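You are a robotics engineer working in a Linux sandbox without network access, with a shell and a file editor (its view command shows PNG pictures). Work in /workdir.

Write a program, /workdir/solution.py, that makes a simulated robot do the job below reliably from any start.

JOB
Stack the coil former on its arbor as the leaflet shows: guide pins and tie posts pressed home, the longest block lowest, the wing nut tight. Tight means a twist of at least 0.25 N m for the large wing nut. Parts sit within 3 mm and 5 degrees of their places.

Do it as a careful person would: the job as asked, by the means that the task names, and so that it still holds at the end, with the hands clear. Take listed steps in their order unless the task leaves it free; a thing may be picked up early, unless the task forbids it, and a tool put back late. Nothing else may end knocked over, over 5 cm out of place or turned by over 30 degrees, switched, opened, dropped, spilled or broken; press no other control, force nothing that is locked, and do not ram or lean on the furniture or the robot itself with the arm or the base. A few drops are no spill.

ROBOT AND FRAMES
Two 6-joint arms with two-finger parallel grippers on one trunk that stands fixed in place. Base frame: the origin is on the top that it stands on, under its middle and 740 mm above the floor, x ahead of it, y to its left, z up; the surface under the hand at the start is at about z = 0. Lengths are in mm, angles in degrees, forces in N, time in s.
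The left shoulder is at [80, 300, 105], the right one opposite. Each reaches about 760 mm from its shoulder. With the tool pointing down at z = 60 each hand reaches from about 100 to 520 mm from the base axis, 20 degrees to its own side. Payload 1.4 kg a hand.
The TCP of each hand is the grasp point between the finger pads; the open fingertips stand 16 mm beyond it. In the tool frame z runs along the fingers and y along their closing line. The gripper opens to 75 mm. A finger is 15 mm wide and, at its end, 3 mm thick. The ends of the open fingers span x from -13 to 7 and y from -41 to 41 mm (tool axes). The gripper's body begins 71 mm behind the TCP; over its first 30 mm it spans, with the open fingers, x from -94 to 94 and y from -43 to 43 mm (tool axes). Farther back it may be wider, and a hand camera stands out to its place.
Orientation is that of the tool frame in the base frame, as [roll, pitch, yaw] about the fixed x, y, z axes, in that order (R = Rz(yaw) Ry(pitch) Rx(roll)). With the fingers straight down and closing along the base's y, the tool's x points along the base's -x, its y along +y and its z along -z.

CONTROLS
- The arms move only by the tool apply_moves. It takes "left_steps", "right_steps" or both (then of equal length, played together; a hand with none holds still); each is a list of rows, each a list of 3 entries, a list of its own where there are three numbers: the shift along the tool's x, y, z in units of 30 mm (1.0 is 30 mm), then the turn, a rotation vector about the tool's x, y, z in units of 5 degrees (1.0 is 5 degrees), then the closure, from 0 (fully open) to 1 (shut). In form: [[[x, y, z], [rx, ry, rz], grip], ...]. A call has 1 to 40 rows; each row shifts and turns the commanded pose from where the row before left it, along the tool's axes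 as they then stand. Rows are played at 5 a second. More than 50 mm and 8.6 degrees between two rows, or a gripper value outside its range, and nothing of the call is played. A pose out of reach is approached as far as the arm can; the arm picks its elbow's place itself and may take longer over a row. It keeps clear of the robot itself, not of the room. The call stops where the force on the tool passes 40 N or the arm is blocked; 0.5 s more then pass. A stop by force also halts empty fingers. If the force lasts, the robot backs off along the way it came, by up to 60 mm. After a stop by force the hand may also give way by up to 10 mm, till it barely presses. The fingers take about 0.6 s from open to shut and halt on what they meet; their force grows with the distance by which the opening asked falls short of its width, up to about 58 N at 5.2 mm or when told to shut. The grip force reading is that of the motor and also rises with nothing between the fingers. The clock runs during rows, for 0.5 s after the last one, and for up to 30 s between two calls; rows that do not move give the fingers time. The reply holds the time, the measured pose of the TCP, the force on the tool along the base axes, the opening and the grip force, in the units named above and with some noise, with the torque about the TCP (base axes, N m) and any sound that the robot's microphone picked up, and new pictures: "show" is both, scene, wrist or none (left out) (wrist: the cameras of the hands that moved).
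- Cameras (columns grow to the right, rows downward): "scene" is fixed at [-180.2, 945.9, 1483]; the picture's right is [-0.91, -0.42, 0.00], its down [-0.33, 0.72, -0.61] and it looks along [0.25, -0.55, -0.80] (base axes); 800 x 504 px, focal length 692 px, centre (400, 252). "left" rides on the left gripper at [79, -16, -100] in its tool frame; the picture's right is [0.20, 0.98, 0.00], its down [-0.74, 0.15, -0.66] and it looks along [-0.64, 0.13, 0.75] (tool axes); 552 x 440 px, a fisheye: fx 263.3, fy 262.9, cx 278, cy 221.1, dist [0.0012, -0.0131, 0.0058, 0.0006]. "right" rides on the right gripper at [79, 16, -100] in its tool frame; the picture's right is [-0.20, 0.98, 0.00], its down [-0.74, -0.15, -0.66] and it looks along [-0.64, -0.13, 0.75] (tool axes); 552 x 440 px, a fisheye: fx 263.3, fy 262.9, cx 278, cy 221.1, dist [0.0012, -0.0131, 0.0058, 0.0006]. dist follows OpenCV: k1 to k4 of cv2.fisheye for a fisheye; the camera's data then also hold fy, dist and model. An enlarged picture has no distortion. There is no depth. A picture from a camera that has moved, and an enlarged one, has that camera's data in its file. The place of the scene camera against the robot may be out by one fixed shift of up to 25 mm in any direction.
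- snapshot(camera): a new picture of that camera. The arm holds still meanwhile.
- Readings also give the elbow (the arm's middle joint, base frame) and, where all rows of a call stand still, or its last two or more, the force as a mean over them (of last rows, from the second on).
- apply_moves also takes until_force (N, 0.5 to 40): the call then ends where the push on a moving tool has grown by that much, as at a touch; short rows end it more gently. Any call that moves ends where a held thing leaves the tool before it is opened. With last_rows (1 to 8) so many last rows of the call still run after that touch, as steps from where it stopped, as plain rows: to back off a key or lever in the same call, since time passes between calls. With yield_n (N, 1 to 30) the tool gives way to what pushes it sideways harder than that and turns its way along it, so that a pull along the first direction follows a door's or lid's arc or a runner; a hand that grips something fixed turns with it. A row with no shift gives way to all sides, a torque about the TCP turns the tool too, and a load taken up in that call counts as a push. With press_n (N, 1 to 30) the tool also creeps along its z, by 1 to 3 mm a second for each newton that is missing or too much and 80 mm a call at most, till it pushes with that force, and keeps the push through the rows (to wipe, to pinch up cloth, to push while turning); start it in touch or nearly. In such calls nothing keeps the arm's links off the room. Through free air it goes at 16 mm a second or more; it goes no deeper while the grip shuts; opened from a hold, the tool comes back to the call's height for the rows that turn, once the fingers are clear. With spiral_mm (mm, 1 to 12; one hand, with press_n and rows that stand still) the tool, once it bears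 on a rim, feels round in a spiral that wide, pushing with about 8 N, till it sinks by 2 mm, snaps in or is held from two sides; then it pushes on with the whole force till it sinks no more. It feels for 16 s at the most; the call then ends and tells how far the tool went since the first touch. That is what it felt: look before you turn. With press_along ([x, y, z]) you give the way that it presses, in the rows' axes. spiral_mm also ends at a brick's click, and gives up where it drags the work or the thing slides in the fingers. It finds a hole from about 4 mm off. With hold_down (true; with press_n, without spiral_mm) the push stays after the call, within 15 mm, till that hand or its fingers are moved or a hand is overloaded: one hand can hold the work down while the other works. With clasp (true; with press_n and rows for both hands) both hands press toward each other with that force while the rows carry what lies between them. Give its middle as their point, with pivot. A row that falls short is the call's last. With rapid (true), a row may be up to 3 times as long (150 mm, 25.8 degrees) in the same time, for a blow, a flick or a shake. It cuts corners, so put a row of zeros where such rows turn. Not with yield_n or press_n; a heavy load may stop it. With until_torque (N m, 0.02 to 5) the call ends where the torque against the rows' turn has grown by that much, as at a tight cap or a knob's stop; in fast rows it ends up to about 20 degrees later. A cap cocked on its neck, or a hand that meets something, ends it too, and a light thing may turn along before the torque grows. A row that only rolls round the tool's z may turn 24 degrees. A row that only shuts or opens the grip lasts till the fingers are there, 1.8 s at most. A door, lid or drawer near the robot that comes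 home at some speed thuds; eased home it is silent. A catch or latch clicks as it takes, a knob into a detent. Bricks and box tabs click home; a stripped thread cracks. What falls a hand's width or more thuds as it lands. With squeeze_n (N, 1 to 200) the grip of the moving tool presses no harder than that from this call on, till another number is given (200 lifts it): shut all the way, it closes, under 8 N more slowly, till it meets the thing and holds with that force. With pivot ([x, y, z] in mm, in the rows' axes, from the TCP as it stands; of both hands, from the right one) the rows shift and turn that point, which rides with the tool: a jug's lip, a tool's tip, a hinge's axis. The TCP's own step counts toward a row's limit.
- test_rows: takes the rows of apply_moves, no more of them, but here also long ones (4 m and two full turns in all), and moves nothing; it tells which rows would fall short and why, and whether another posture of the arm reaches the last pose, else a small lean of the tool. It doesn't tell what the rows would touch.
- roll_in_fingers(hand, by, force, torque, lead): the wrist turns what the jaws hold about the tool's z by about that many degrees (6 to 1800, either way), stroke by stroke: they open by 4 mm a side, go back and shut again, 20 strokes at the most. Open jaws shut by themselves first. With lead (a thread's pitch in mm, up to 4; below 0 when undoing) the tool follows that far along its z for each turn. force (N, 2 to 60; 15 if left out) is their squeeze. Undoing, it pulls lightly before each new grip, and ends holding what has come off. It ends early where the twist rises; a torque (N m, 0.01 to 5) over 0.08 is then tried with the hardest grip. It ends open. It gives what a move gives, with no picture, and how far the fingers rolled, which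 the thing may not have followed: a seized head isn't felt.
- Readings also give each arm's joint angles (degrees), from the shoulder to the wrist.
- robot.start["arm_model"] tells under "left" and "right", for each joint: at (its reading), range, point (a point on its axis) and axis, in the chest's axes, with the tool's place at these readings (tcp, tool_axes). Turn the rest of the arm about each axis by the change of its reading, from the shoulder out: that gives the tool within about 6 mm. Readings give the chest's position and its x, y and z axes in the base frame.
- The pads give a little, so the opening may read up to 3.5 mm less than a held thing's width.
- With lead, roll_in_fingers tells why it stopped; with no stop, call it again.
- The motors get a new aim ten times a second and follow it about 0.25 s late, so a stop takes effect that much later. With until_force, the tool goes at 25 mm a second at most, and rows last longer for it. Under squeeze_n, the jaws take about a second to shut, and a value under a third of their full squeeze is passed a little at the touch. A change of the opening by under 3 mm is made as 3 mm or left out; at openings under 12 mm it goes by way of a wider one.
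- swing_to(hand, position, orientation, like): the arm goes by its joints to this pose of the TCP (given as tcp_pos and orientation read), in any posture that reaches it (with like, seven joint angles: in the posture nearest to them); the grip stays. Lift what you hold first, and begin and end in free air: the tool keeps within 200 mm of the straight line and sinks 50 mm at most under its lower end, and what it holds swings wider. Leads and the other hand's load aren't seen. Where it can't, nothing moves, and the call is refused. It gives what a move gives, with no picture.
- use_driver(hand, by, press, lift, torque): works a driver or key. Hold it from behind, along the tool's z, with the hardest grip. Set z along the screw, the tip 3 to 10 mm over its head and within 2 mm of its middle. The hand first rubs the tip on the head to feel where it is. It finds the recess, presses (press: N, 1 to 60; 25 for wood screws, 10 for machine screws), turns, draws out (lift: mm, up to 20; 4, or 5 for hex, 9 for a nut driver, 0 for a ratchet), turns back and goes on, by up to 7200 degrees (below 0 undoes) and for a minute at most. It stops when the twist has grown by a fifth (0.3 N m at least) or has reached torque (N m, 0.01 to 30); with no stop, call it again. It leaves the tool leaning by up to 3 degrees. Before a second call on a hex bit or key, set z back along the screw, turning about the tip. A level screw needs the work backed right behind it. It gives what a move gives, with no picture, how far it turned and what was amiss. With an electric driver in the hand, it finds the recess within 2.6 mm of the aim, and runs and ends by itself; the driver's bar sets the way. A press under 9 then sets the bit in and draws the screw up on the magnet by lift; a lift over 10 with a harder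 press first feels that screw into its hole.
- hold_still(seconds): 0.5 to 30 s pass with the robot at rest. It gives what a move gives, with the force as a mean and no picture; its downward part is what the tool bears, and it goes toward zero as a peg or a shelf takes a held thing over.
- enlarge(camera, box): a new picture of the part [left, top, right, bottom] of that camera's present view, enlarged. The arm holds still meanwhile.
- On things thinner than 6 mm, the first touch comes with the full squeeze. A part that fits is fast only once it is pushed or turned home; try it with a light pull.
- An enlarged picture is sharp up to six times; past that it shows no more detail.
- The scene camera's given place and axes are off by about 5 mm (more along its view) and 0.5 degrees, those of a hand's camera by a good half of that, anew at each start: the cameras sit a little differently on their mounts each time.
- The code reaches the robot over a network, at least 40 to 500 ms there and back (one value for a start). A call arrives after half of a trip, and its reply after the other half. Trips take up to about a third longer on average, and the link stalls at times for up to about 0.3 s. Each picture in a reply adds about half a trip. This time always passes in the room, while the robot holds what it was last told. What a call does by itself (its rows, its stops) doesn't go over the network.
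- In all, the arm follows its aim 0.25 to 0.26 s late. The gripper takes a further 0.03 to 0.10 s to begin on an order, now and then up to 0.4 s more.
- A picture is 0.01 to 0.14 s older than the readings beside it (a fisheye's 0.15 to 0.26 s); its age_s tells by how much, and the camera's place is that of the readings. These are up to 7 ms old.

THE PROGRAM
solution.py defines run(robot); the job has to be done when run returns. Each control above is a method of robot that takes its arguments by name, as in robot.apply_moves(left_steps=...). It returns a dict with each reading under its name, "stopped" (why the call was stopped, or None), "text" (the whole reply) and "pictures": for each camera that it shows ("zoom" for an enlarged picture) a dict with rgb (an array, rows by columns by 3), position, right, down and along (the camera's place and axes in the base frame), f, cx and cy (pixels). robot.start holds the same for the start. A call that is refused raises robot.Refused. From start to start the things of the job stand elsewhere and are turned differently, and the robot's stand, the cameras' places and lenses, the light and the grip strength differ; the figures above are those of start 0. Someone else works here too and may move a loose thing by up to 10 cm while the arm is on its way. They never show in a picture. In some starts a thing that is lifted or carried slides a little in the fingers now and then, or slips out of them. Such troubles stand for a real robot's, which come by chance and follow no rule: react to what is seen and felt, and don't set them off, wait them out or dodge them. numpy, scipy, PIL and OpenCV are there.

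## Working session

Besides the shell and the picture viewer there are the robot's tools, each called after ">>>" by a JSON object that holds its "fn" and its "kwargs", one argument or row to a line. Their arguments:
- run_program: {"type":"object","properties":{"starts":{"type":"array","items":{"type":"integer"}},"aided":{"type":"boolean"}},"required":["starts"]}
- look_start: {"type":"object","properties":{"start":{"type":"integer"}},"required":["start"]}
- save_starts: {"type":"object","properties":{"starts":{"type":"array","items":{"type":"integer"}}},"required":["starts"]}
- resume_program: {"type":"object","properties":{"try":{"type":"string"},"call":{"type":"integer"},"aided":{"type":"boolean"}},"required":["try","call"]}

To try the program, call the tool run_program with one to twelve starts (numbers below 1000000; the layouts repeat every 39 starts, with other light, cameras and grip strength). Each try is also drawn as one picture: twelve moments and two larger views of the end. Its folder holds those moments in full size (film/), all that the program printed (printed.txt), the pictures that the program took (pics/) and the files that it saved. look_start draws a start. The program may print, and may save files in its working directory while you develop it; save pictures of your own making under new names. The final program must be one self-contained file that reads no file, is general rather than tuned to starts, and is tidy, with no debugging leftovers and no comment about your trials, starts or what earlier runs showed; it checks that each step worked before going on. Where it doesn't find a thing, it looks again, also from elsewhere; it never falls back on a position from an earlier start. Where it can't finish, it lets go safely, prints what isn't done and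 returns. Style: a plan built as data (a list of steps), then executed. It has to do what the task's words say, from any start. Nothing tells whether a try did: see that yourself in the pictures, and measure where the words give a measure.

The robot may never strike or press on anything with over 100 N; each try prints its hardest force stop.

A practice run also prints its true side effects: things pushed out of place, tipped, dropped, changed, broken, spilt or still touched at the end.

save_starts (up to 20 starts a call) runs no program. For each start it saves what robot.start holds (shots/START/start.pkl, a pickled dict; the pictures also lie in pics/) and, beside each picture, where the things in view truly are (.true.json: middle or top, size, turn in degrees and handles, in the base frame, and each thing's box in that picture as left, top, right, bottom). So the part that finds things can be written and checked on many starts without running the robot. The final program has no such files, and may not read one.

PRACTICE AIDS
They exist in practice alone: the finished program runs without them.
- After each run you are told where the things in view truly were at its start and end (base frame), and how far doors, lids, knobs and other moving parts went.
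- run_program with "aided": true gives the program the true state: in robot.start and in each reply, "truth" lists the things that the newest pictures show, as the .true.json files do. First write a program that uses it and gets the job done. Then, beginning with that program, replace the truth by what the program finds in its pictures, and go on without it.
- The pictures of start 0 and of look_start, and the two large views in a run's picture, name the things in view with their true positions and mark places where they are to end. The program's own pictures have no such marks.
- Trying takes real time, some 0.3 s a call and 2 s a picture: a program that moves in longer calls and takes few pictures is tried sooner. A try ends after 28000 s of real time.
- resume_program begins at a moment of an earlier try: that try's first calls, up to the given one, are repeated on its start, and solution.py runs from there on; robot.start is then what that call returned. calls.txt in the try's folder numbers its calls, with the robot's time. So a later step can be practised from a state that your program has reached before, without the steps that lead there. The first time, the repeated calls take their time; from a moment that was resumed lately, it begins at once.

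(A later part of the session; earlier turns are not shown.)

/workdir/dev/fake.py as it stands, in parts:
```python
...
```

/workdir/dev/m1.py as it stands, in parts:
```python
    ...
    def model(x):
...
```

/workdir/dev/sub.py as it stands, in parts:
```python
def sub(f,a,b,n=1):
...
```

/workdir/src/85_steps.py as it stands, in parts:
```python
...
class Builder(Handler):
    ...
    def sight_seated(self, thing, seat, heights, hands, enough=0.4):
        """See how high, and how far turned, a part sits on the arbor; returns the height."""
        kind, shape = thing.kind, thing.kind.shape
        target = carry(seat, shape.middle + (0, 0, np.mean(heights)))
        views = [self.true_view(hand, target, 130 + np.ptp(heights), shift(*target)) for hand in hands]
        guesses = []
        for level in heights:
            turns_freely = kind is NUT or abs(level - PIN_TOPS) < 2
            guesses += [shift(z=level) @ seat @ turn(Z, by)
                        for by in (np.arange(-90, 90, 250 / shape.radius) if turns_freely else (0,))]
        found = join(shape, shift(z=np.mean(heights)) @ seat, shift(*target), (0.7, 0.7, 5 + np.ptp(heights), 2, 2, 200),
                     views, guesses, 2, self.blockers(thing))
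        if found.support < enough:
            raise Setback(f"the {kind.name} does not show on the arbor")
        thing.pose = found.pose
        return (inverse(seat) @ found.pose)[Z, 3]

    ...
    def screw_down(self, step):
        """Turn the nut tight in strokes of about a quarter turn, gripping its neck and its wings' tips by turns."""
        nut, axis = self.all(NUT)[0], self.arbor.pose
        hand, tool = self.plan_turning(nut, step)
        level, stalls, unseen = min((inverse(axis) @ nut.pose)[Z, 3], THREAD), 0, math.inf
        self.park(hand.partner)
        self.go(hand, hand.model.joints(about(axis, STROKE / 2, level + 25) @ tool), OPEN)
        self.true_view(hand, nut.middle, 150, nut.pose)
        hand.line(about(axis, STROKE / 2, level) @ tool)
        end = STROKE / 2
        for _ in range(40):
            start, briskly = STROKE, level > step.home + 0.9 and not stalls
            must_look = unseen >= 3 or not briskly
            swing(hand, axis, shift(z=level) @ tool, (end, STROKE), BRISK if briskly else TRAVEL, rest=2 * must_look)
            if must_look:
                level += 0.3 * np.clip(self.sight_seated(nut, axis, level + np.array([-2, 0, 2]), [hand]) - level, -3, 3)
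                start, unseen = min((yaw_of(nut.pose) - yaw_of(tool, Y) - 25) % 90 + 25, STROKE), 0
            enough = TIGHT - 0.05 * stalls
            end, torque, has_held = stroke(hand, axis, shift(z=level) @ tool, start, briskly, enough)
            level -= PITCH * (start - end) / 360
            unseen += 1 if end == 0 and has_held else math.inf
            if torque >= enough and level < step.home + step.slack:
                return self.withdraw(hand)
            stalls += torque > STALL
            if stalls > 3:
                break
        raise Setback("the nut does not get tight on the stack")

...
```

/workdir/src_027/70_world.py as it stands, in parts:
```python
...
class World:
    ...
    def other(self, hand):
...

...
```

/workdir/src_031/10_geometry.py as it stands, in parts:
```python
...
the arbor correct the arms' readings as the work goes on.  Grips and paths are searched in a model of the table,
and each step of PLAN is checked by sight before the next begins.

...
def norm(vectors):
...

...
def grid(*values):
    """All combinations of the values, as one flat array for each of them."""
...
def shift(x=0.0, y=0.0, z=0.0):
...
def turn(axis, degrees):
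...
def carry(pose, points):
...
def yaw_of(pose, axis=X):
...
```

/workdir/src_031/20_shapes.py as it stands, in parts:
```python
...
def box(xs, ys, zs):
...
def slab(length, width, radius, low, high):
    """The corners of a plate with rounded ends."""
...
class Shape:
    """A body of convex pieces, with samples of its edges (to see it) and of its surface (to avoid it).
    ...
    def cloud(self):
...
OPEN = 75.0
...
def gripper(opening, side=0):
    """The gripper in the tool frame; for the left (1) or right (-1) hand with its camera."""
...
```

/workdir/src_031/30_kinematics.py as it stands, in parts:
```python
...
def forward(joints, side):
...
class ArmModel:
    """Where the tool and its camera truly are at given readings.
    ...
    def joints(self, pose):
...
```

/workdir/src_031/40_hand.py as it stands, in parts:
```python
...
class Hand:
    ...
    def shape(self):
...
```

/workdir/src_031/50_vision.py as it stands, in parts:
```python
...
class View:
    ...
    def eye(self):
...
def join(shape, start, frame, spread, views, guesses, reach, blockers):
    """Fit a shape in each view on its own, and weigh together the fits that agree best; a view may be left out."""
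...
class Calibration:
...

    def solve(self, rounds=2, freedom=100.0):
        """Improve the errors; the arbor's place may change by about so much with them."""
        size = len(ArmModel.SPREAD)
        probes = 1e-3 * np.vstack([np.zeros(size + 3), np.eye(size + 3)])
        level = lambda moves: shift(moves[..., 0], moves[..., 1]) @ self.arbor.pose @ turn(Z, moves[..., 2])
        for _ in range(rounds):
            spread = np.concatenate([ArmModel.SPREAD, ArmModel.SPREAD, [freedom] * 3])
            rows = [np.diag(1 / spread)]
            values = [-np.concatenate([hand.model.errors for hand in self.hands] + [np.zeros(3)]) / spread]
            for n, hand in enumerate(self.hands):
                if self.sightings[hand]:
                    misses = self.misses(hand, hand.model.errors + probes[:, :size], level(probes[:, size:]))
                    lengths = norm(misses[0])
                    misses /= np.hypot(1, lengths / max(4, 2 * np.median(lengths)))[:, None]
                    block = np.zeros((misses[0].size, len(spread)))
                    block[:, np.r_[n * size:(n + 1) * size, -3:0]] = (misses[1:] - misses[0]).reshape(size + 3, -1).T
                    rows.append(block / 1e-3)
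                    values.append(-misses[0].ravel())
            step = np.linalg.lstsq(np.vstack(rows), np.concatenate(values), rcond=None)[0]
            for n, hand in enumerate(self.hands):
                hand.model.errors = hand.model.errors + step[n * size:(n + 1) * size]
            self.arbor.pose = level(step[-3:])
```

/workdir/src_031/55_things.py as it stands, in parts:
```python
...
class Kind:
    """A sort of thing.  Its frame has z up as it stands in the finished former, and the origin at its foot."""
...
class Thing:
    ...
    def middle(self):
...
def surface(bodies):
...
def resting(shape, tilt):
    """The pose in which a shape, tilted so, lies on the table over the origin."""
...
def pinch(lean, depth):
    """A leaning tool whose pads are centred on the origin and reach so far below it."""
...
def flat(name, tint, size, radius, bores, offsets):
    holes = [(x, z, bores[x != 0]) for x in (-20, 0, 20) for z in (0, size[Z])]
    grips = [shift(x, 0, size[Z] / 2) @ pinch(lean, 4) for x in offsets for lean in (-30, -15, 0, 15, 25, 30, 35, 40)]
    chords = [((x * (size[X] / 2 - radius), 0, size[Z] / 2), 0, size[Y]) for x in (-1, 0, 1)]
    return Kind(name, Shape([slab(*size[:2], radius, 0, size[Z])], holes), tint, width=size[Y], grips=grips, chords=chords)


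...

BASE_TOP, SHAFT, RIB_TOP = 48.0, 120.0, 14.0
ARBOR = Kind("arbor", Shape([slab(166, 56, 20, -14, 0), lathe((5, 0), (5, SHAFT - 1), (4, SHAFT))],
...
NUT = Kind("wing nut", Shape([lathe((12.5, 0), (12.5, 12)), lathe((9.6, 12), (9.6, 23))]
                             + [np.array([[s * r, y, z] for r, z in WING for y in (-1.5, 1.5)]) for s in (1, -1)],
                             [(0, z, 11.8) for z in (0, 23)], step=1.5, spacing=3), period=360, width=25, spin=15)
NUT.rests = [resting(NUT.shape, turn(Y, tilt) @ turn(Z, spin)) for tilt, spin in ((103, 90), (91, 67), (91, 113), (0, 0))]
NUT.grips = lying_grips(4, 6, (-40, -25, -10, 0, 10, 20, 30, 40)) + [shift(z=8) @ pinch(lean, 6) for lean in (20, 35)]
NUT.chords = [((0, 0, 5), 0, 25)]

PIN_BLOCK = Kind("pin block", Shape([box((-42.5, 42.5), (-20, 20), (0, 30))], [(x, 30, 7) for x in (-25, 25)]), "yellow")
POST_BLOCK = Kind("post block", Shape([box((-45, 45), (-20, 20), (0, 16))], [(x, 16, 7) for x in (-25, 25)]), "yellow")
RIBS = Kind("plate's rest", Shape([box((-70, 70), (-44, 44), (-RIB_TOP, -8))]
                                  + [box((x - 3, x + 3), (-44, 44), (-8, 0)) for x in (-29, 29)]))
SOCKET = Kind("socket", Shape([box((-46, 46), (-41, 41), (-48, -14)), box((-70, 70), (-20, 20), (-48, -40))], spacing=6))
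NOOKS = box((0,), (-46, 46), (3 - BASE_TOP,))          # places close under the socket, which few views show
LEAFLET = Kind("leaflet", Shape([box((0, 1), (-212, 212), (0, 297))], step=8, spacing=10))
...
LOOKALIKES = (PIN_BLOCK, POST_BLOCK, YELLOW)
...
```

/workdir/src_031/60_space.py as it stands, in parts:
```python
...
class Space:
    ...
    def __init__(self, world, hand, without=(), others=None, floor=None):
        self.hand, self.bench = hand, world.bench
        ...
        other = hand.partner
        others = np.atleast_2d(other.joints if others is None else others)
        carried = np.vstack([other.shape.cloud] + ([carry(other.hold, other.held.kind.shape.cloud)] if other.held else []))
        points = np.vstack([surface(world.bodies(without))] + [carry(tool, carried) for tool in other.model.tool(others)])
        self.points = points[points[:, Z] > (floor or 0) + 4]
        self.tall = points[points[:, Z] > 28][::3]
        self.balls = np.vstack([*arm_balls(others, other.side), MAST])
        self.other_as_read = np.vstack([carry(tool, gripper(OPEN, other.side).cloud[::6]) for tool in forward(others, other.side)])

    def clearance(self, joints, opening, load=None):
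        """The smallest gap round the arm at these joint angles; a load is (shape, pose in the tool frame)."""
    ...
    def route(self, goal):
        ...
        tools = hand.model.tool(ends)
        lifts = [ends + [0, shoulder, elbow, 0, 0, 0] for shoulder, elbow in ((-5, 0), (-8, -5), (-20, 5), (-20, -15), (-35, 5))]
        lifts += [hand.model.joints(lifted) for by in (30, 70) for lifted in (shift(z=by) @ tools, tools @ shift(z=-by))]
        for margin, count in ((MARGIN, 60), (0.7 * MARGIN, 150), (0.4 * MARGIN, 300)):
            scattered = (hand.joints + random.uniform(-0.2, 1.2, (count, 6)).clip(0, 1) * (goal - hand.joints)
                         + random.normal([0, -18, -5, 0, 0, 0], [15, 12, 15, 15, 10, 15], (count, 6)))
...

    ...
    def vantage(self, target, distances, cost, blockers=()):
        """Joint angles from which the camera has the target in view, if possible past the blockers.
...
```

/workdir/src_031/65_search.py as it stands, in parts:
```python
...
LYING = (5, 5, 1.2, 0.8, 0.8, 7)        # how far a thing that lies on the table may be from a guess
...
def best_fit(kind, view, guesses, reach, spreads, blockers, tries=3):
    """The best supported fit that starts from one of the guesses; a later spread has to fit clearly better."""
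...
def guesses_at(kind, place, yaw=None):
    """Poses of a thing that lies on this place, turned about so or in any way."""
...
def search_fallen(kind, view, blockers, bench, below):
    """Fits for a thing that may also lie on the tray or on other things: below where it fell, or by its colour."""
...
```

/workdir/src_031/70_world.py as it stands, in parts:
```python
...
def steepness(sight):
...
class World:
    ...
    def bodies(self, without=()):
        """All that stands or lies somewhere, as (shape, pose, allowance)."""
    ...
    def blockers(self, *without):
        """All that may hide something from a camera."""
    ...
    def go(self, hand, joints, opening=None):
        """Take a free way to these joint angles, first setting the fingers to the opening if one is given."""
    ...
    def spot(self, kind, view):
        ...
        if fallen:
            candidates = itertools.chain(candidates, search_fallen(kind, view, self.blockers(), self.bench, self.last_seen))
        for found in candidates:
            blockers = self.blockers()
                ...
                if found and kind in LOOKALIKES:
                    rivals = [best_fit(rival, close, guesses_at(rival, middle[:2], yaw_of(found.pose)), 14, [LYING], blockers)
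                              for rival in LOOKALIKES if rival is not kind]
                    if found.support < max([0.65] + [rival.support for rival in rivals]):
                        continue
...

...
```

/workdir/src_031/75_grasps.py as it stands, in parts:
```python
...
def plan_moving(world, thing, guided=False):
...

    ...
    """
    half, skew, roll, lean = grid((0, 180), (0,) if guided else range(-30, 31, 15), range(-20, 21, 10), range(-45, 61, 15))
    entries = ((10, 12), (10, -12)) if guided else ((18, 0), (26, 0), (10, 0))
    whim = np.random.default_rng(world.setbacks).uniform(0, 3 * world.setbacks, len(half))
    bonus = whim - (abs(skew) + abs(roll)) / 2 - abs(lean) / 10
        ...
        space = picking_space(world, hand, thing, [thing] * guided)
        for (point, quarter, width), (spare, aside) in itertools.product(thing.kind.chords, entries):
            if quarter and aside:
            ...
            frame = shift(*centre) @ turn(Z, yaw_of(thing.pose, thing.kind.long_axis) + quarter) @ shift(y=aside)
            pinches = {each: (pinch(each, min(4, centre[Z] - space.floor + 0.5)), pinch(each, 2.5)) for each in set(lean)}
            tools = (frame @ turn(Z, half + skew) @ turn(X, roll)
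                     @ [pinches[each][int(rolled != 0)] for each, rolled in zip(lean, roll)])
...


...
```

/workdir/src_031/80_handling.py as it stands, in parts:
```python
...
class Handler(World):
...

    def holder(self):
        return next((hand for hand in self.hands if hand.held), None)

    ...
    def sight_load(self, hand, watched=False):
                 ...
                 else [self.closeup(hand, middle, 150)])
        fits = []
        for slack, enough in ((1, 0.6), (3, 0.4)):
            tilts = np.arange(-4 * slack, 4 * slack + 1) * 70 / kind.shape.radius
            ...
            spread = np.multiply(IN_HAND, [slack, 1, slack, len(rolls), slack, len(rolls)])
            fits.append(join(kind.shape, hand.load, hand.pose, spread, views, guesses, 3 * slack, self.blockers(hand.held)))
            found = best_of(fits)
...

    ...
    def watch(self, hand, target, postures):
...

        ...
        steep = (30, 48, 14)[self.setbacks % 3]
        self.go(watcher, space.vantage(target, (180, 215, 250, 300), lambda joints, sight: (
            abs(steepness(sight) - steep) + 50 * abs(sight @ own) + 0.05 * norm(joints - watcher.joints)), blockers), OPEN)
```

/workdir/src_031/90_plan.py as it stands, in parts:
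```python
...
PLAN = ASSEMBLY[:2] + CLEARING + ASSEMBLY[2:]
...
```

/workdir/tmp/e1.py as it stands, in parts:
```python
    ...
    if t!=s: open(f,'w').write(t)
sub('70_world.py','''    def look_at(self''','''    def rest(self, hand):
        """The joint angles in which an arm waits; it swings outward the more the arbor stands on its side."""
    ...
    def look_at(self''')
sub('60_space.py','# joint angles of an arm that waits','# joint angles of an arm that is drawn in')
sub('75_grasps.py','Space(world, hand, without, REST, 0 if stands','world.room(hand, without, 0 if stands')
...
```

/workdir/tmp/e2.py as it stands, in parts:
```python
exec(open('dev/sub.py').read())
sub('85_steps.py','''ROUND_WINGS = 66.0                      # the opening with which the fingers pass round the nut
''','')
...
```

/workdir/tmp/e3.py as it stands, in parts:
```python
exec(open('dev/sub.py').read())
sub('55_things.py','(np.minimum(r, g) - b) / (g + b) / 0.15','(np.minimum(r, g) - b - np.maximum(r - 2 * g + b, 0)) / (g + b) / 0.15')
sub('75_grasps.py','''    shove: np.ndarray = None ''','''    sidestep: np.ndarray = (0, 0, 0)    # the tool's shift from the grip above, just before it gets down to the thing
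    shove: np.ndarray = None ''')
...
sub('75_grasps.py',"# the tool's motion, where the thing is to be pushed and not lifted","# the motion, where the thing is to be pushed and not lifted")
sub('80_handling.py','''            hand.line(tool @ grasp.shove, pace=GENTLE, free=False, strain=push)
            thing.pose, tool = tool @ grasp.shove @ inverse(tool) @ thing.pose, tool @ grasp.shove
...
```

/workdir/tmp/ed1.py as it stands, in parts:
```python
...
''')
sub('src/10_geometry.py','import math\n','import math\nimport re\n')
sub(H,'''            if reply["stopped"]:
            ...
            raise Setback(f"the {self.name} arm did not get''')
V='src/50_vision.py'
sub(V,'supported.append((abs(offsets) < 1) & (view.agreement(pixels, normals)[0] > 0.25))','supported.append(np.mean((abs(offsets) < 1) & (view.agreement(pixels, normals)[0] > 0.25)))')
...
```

View /workdir/runs/031_start428/film.png

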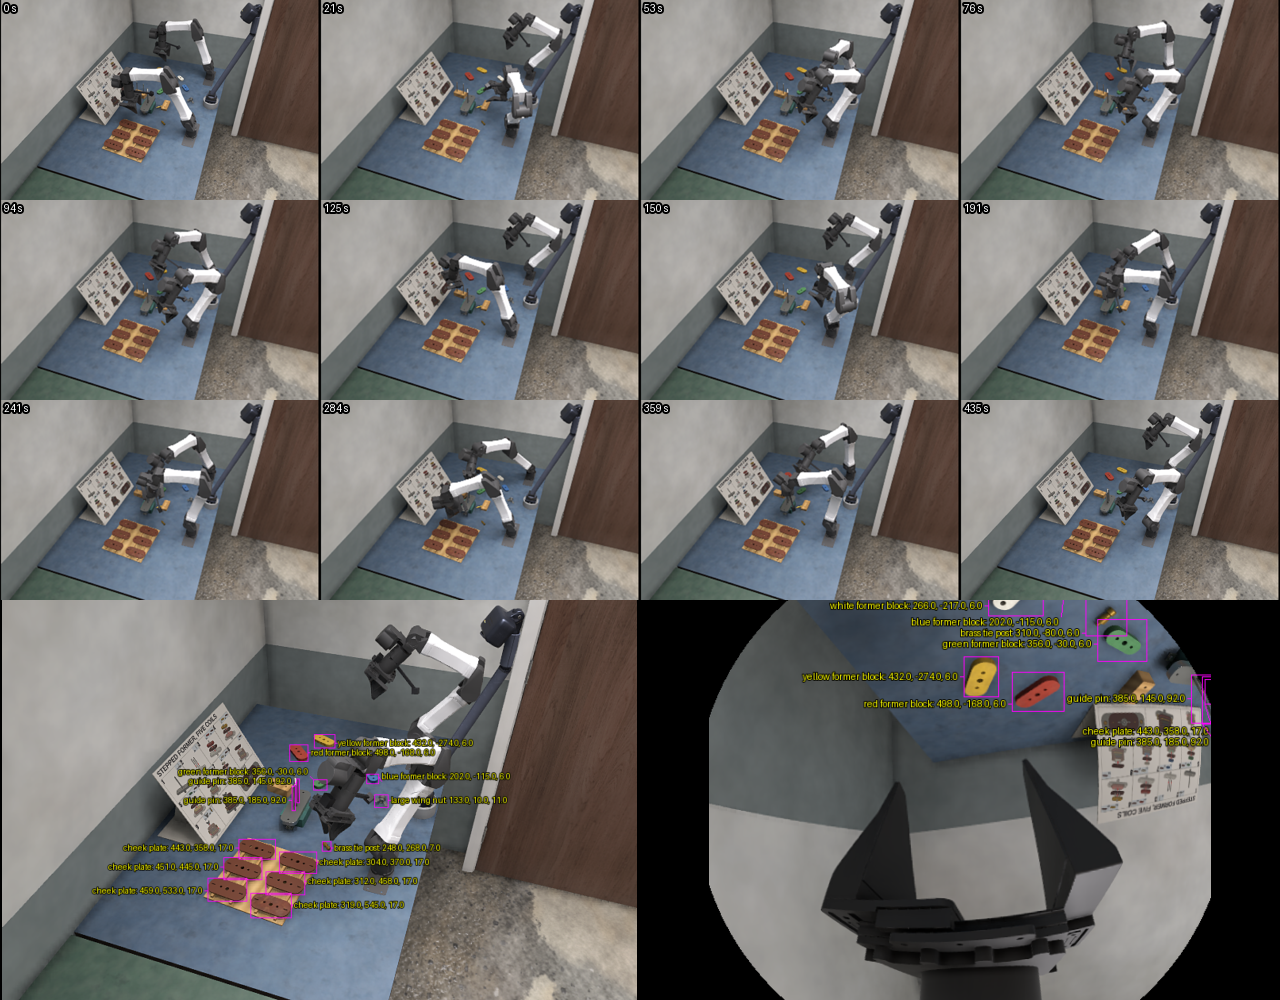

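```bash
cd /workdir && python - <<'EOF'
exec(open('dev/sub.py').read())
sub('55_things.py','''    return Kind(name, Shape([slab(*size[:2], radius, 0, size[Z])], holes), tint, width=size[Y], grips=grips, chords=chords)
''','''    shape = Shape([slab(*size[:2], radius, 0, size[Z])], holes)
    return Kind(name, shape, tint, width=size[Y], grips=grips, chords=chords)
''')
sub('55_things.py','''PIN_BLOCK = Kind("pin block", Shape([box((-42.5, 42.5), (-20, 20), (0, 30))], [(x, 30, 7) for x in (-25, 25)]), "yellow")
POST_BLOCK = Kind("post block", Shape([box((-45, 45), (-20, 20), (0, 16))], [(x, 16, 7) for x in (-25, 25)]), "yellow")
''','''PIN_BLOCK, POST_BLOCK = holder("pin block", 85, 30), holder("post block", 90, 16)
''')
sub('55_things.py','''BASE_TOP, SHAFT, RIB_TOP =''','''def holder(name, length, height):
    holes = [(x, height, 7) for x in (-25, 25)]
    return Kind(name, Shape([box((-length / 2, length / 2), (-20, 20), (0, height))], holes), "yellow")


BASE_TOP, SHAFT, RIB_TOP =''')
sub('55_things.py','def holder(','def stand(')
sub('55_things.py','holder("pin block", 85, 30), holder("post','stand("pin block", 85, 30), stand("post')
sub('55_things.py','''NUT.rests = [resting(NUT.shape, turn(Y, tilt) @ turn(Z, spin)) for tilt, spin in ((103, 90), (91, 67), (91, 113), (0, 0))]
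''','''NUT.rests = [resting(NUT.shape, turn(Y, tilt) @ turn(Z, spin))
             for tilt, spin in ((103, 90), (91, 67), (91, 113), (0, 0))]
''')
sub('55_things.py','''(-48, -14)), box((-70, 70), (-20, 20), (-48, -40))], spacing=6))''','''(-48, -14)), box((-70, 70), (-20, 20), (-48, -40))],
                              spacing=6))''')
sub('60_space.py','''        carried = np.vstack([other.shape.cloud] + ([carry(other.hold, other.held.kind.shape.cloud)] if other.held else []))
        points = np.vstack([surface(world.bodies(without))] + [carry(tool, carried) for tool in other.model.tool(others)])
''','''        riding = [(other.shape, np.eye(4))] + ([(other.held.kind.shape, other.hold)] if other.held else [])
        points = surface(world.bodies(without)
                         + [(shape, tool @ hold, 0) for tool in other.model.tool(others) for shape, hold in riding])
''')
sub('60_space.py','''        self.other_as_read = np.vstack([carry(tool, gripper(OPEN, other.side).cloud[::6]) for tool in forward(others, other.side)])
''','''        self.other_as_read = np.vstack([carry(tool, gripper(OPEN, other.side).cloud[::6])
                                        for tool in forward(others, other.side)])
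''')
sub('60_space.py','''        lifts = [ends + [0, shoulder, elbow, 0, 0, 0] for shoulder, elbow in ((-5, 0), (-8, -5), (-20, 5), (-20, -15), (-35, 5))]
        lifts += [hand.model.joints(lifted) for by in (30, 70) for lifted in (shift(z=by) @ tools, tools @ shift(z=-by))]
''','''        lifts = [ends + [0, shoulder, elbow, 0, 0, 0]
                 for shoulder, elbow in ((-5, 0), (-8, -5), (-20, 5), (-20, -15), (-35, 5))]
        lifts += [hand.model.joints(moved) for by in (30, 70) for moved in (shift(z=by) @ tools, tools @ shift(z=-by))]
''')
sub('70_world.py','''            candidates = itertools.chain(candidates, search_fallen(kind, view, self.blockers(), self.bench, self.last_seen))
''','''            further = search_fallen(kind, view, self.blockers(), self.bench, self.last_seen)
            candidates = itertools.chain(candidates, further)
''')
sub('70_world.py','''                    rivals = [best_fit(rival, close, guesses_at(rival, middle[:2], yaw_of(found.pose)), 14, [LYING], blockers)
                              for rival in LOOKALIKES if rival is not kind]
''','''                    yaw = yaw_of(found.pose)
                    rivals = [best_fit(rival, close, guesses_at(rival, middle[:2], yaw), 14, [LYING], blockers)
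                              for rival in LOOKALIKES if rival is not kind]
''')
sub('75_grasps.py','''    half, skew, roll, lean = grid((0, 180), (0,) if guided else range(-30, 31, 15), range(-20, 21, 10), range(-45, 61, 15))
    entries = ((10, 12), (10, -12)) if guided else ((18, 0), (26, 0), (10, 0))
''','''    skews, spares, asides = ((0,), (10,), (12, -12)) if guided else (range(-30, 31, 15), (18, 26, 10), (0,))
    half, skew, roll, lean = grid((0, 180), skews, range(-20, 21, 10), range(-45, 61, 15))
''')
sub('75_grasps.py','''(spare, aside) in itertools.product(thing.kind.chords, entries):''','''spare, aside in itertools.product(thing.kind.chords, spares, asides):''')
sub('75_grasps.py','''            pinches = {each: (pinch(each, min(4, centre[Z] - space.floor + 0.5)), pinch(each, 2.5)) for each in set(lean)}
''','''            depth = min(4, centre[Z] - space.floor + 0.5)
            pinches = {each: (pinch(each, depth), pinch(each, 2.5)) for each in set(lean)}
''')
sub('80_handling.py','''        fits = []
        for slack, enough''','''        fits, blockers = [], self.blockers(hand.held)
        for slack, enough''')
sub('80_handling.py','''guesses, 3 * slack, self.blockers(hand.held)))''','''guesses, 3 * slack, blockers))''')
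sub('80_handling.py','''        self.go(watcher, space.vantage(target, (180, 215, 250, 300), lambda joints, sight: (
            abs(steepness(sight) - steep) + 50 * abs(sight @ own) + 0.05 * norm(joints - watcher.joints)), blockers), OPEN)
''','''        posture = space.vantage(target, (180, 215, 250, 300), lambda joints, sight: (
            abs(steepness(sight) - steep) + 50 * abs(sight @ own) + 0.05 * norm(joints - watcher.joints)), blockers)
        self.go(watcher, posture, OPEN)
''')
sub('85_steps.py','''        found = join(shape, shift(z=np.mean(heights)) @ seat, shift(*target), (0.7, 0.7, 5 + np.ptp(heights), 2, 2, 200),
                     views, guesses, 2, self.blockers(thing))
''','''        start, spread = shift(z=np.mean(heights)) @ seat, (0.7, 0.7, 5 + np.ptp(heights), 2, 2, 200)
        found = join(shape, start, shift(*target), spread, views, guesses, 2, self.blockers(thing))
''')
sub('50_vision.py','''    def solve(self, rounds=2, freedom=100.0):
        """Improve the errors; the arbor's place may change by about so much with them."""
''','''    def solve(self, rounds):
        """Improve the errors, and with them the arbor's place."""
''')
sub('50_vision.py','''        for _ in range(rounds):
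            spread = np.concatenate([ArmModel.SPREAD, ArmModel.SPREAD, [freedom] * 3])
''','''        spread = np.concatenate([ArmModel.SPREAD, ArmModel.SPREAD, [100.0] * 3])
        for _ in range(rounds):
''')
sub('10_geometry.py','''and each step of PLAN is checked by sight before the next begins.''','''and each step of PLAN is checked by sight, sound or torque before the next begins.''')
EOF
awk 'length>120 {print FILENAME":"FNR": "length}' src/*.py; grep -n "solve(" src/*.py | grep -v linalg; cat dev/pl.py; cat tmp/worlds | tr '\n' ' '
```

```text
src/85_steps.py:258: 121
src/50_vision.py:236:    def solve(self, rounds):
src/70_world.py:111:                        self.calibration.solve(4)
src/70_world.py:132:                self.calibration.solve(3)
"""planning test of all steps with teleporting hands: pl.py layout-or-run ..."""
exec(open('/workdir/dev/lib.py').read());exec(open('/workdir/dev/fake.py').read())
OUT=[]
def seize(s,g):
    g.hand.held,g.hand.hold,g.hand.opening=g.thing,inverse(g.grip),g.width-1.5;OUT.append(g.hand.name[0]+str(round(g.rating))+'G'*any(g.sidestep));return g.hand
def put_down(s,h,p): h.held.pose=p;h.held=None;OUT[-1]='*'+OUT[-1]+'>'
def shove(s,g):
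    T=g.thing.pose@g.grip;M=g.shove;g.thing.pose=M@g.thing.pose;OUT.append(f'<shove {g.hand.name[0]}{g.rating:.0f} {where(M).round()} tilt {np.degrees(np.arccos(-T[2,2])):.0f}>')
Handler.shove=shove;Handler.seize=seize;Handler.put_down=put_down;Handler.lift=lambda *a:0;Hand.line=lambda *a,**k:0
def test(W,name):
    OUT.clear();t0=time.process_time()
    for h in W.hands: h.joints=W.rest(h)
    for k,st in enumerate(PLAN[:-1]):
        if any(st is c for c in CLEARING):
            n=len(OUT)
            try: st.action(W,st)
            except Setback as e: OUT.append(f'[c{e}]');W.hands[0].held=W.hands[1].held=None
            if len(OUT)>n: OUT.append(st.kind.name[:3]+' ')
            continue
        try: h,p=W.fetch(st);thing=h.held;OUT.append((f'^{p.low-st.home:.0f}' if p.low-st.home>20 else '')+' ')
        except Setback as e: OUT.append(f'[{e}] ');thing=(W.spare(st.kind)+W.lost(st.kind))[0]
        for h in W.hands: h.held=None
        thing.pose=W.arbor.pose@shift(st.x,0,st.home);thing.placed=True
    try: h,T=W.plan_turning(W.all(NUT)[0],PLAN[-1]);OUT.append(f'turn {h.name[0]}{yaw_of(T,Y):.0f}/{np.degrees(np.arccos(-T[2,2])):.0f}')
    except Setback as e: OUT.append(f' [{e}]')
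    print(name[-3:],''.join(OUT),f'({time.process_time()-t0:.0f}s)',flush=True)
if __name__=='__main__':
  for a in sys.argv[1:]:
    try: W=replay_from(a,0)[1] if '_' in a else truth_world(int(a))
    except Exception as e: print(a,repr(e)[:60]);continue
    test(W,a)
024_start195 022_start157 022_start158 022_start159 022_start160 022_start161 022_start162 022_start163 022_start164 022_start165 022_start166 022_start167 023_start168 027_start208 023_start170 027_start210 023_start172 023_start173 027_start213 021_start136 021_start137 021_start138 021_start139 027_start218 027_start219 023_start181 027_start222 023_start184 027_start224 027_start225 027_start226 027_start227 024_start189 024_start190 027_start230 024_start192 024_start193 027_start233
```

```bash
cd /workdir && export OMP_NUM_THREADS=1 && python - <<'EOF'
exec(open('dev/sub.py').read())
sub('85_steps.py','''                level += 0.3 * np.clip(self.sight_seated(nut, axis, level + np.array([-2, 0, 2]), [hand]) - level, -3, 3)
''','''                seen = self.sight_seated(nut, axis, level + np.array([-2, 0, 2]), [hand])
                level += 0.3 * np.clip(seen - level, -3, 3)
''')
EOF
printf '\nWALL_LIMIT=16500\n' > tmp/full.py; dev/build.sh dev/dbg.py tmp/full.py; (python dev/pl.py 031_start406 022_start157 & python dev/pl.py 031_start414 022_start158; wait); ls tmp/STOP; df -h /workdir | tail -1; du -sh runs
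```

```text
2397 solution.py
406 r13 r7 *r-5G>tie l15 r6 l20 r20 l19 r18 l17 l5 l16 r3 l16 r13 *r12>l13 l15 turn r90/45 (76s)
414 r11 l9 *l4G>tie l6 *r14>l14 l11 *r15>l5 l10 l12 l8 l8 l8 *r15>l-7 l8 r11 *l-4>l13 l6 turn l30/30 (79s)
158 r10 l7 *l-4>win l16 l15 l21 l7 l20 r21 l18 r17 l18 l1 l17 r6 l-9 r7 turn l20/40 (35s)
157 r16 r10 *r-12>win l16 r13^21 l19 r16 l18 *r15>r16 l15 r19 *l15>r11 *r15>r0 *l15>r11 r12 *l10>l17 l18 turn r90/35 (44s)
/dev/vda        252G  5.3G   76G   7% /
3.7G	runsls: cannot access 'tmp/STOP': No such file or directory
```

```bash
cd /workdir && rm -rf src_032 && cp -r src src_032 && (OMP_NUM_THREADS=1 nohup sh -c 'sleep 2400; nice -n 19 python dev/pl.py $(cat tmp/worlds)' > tmp/pl_all.txt 2>&1 &)
```

```text
(no output)
```

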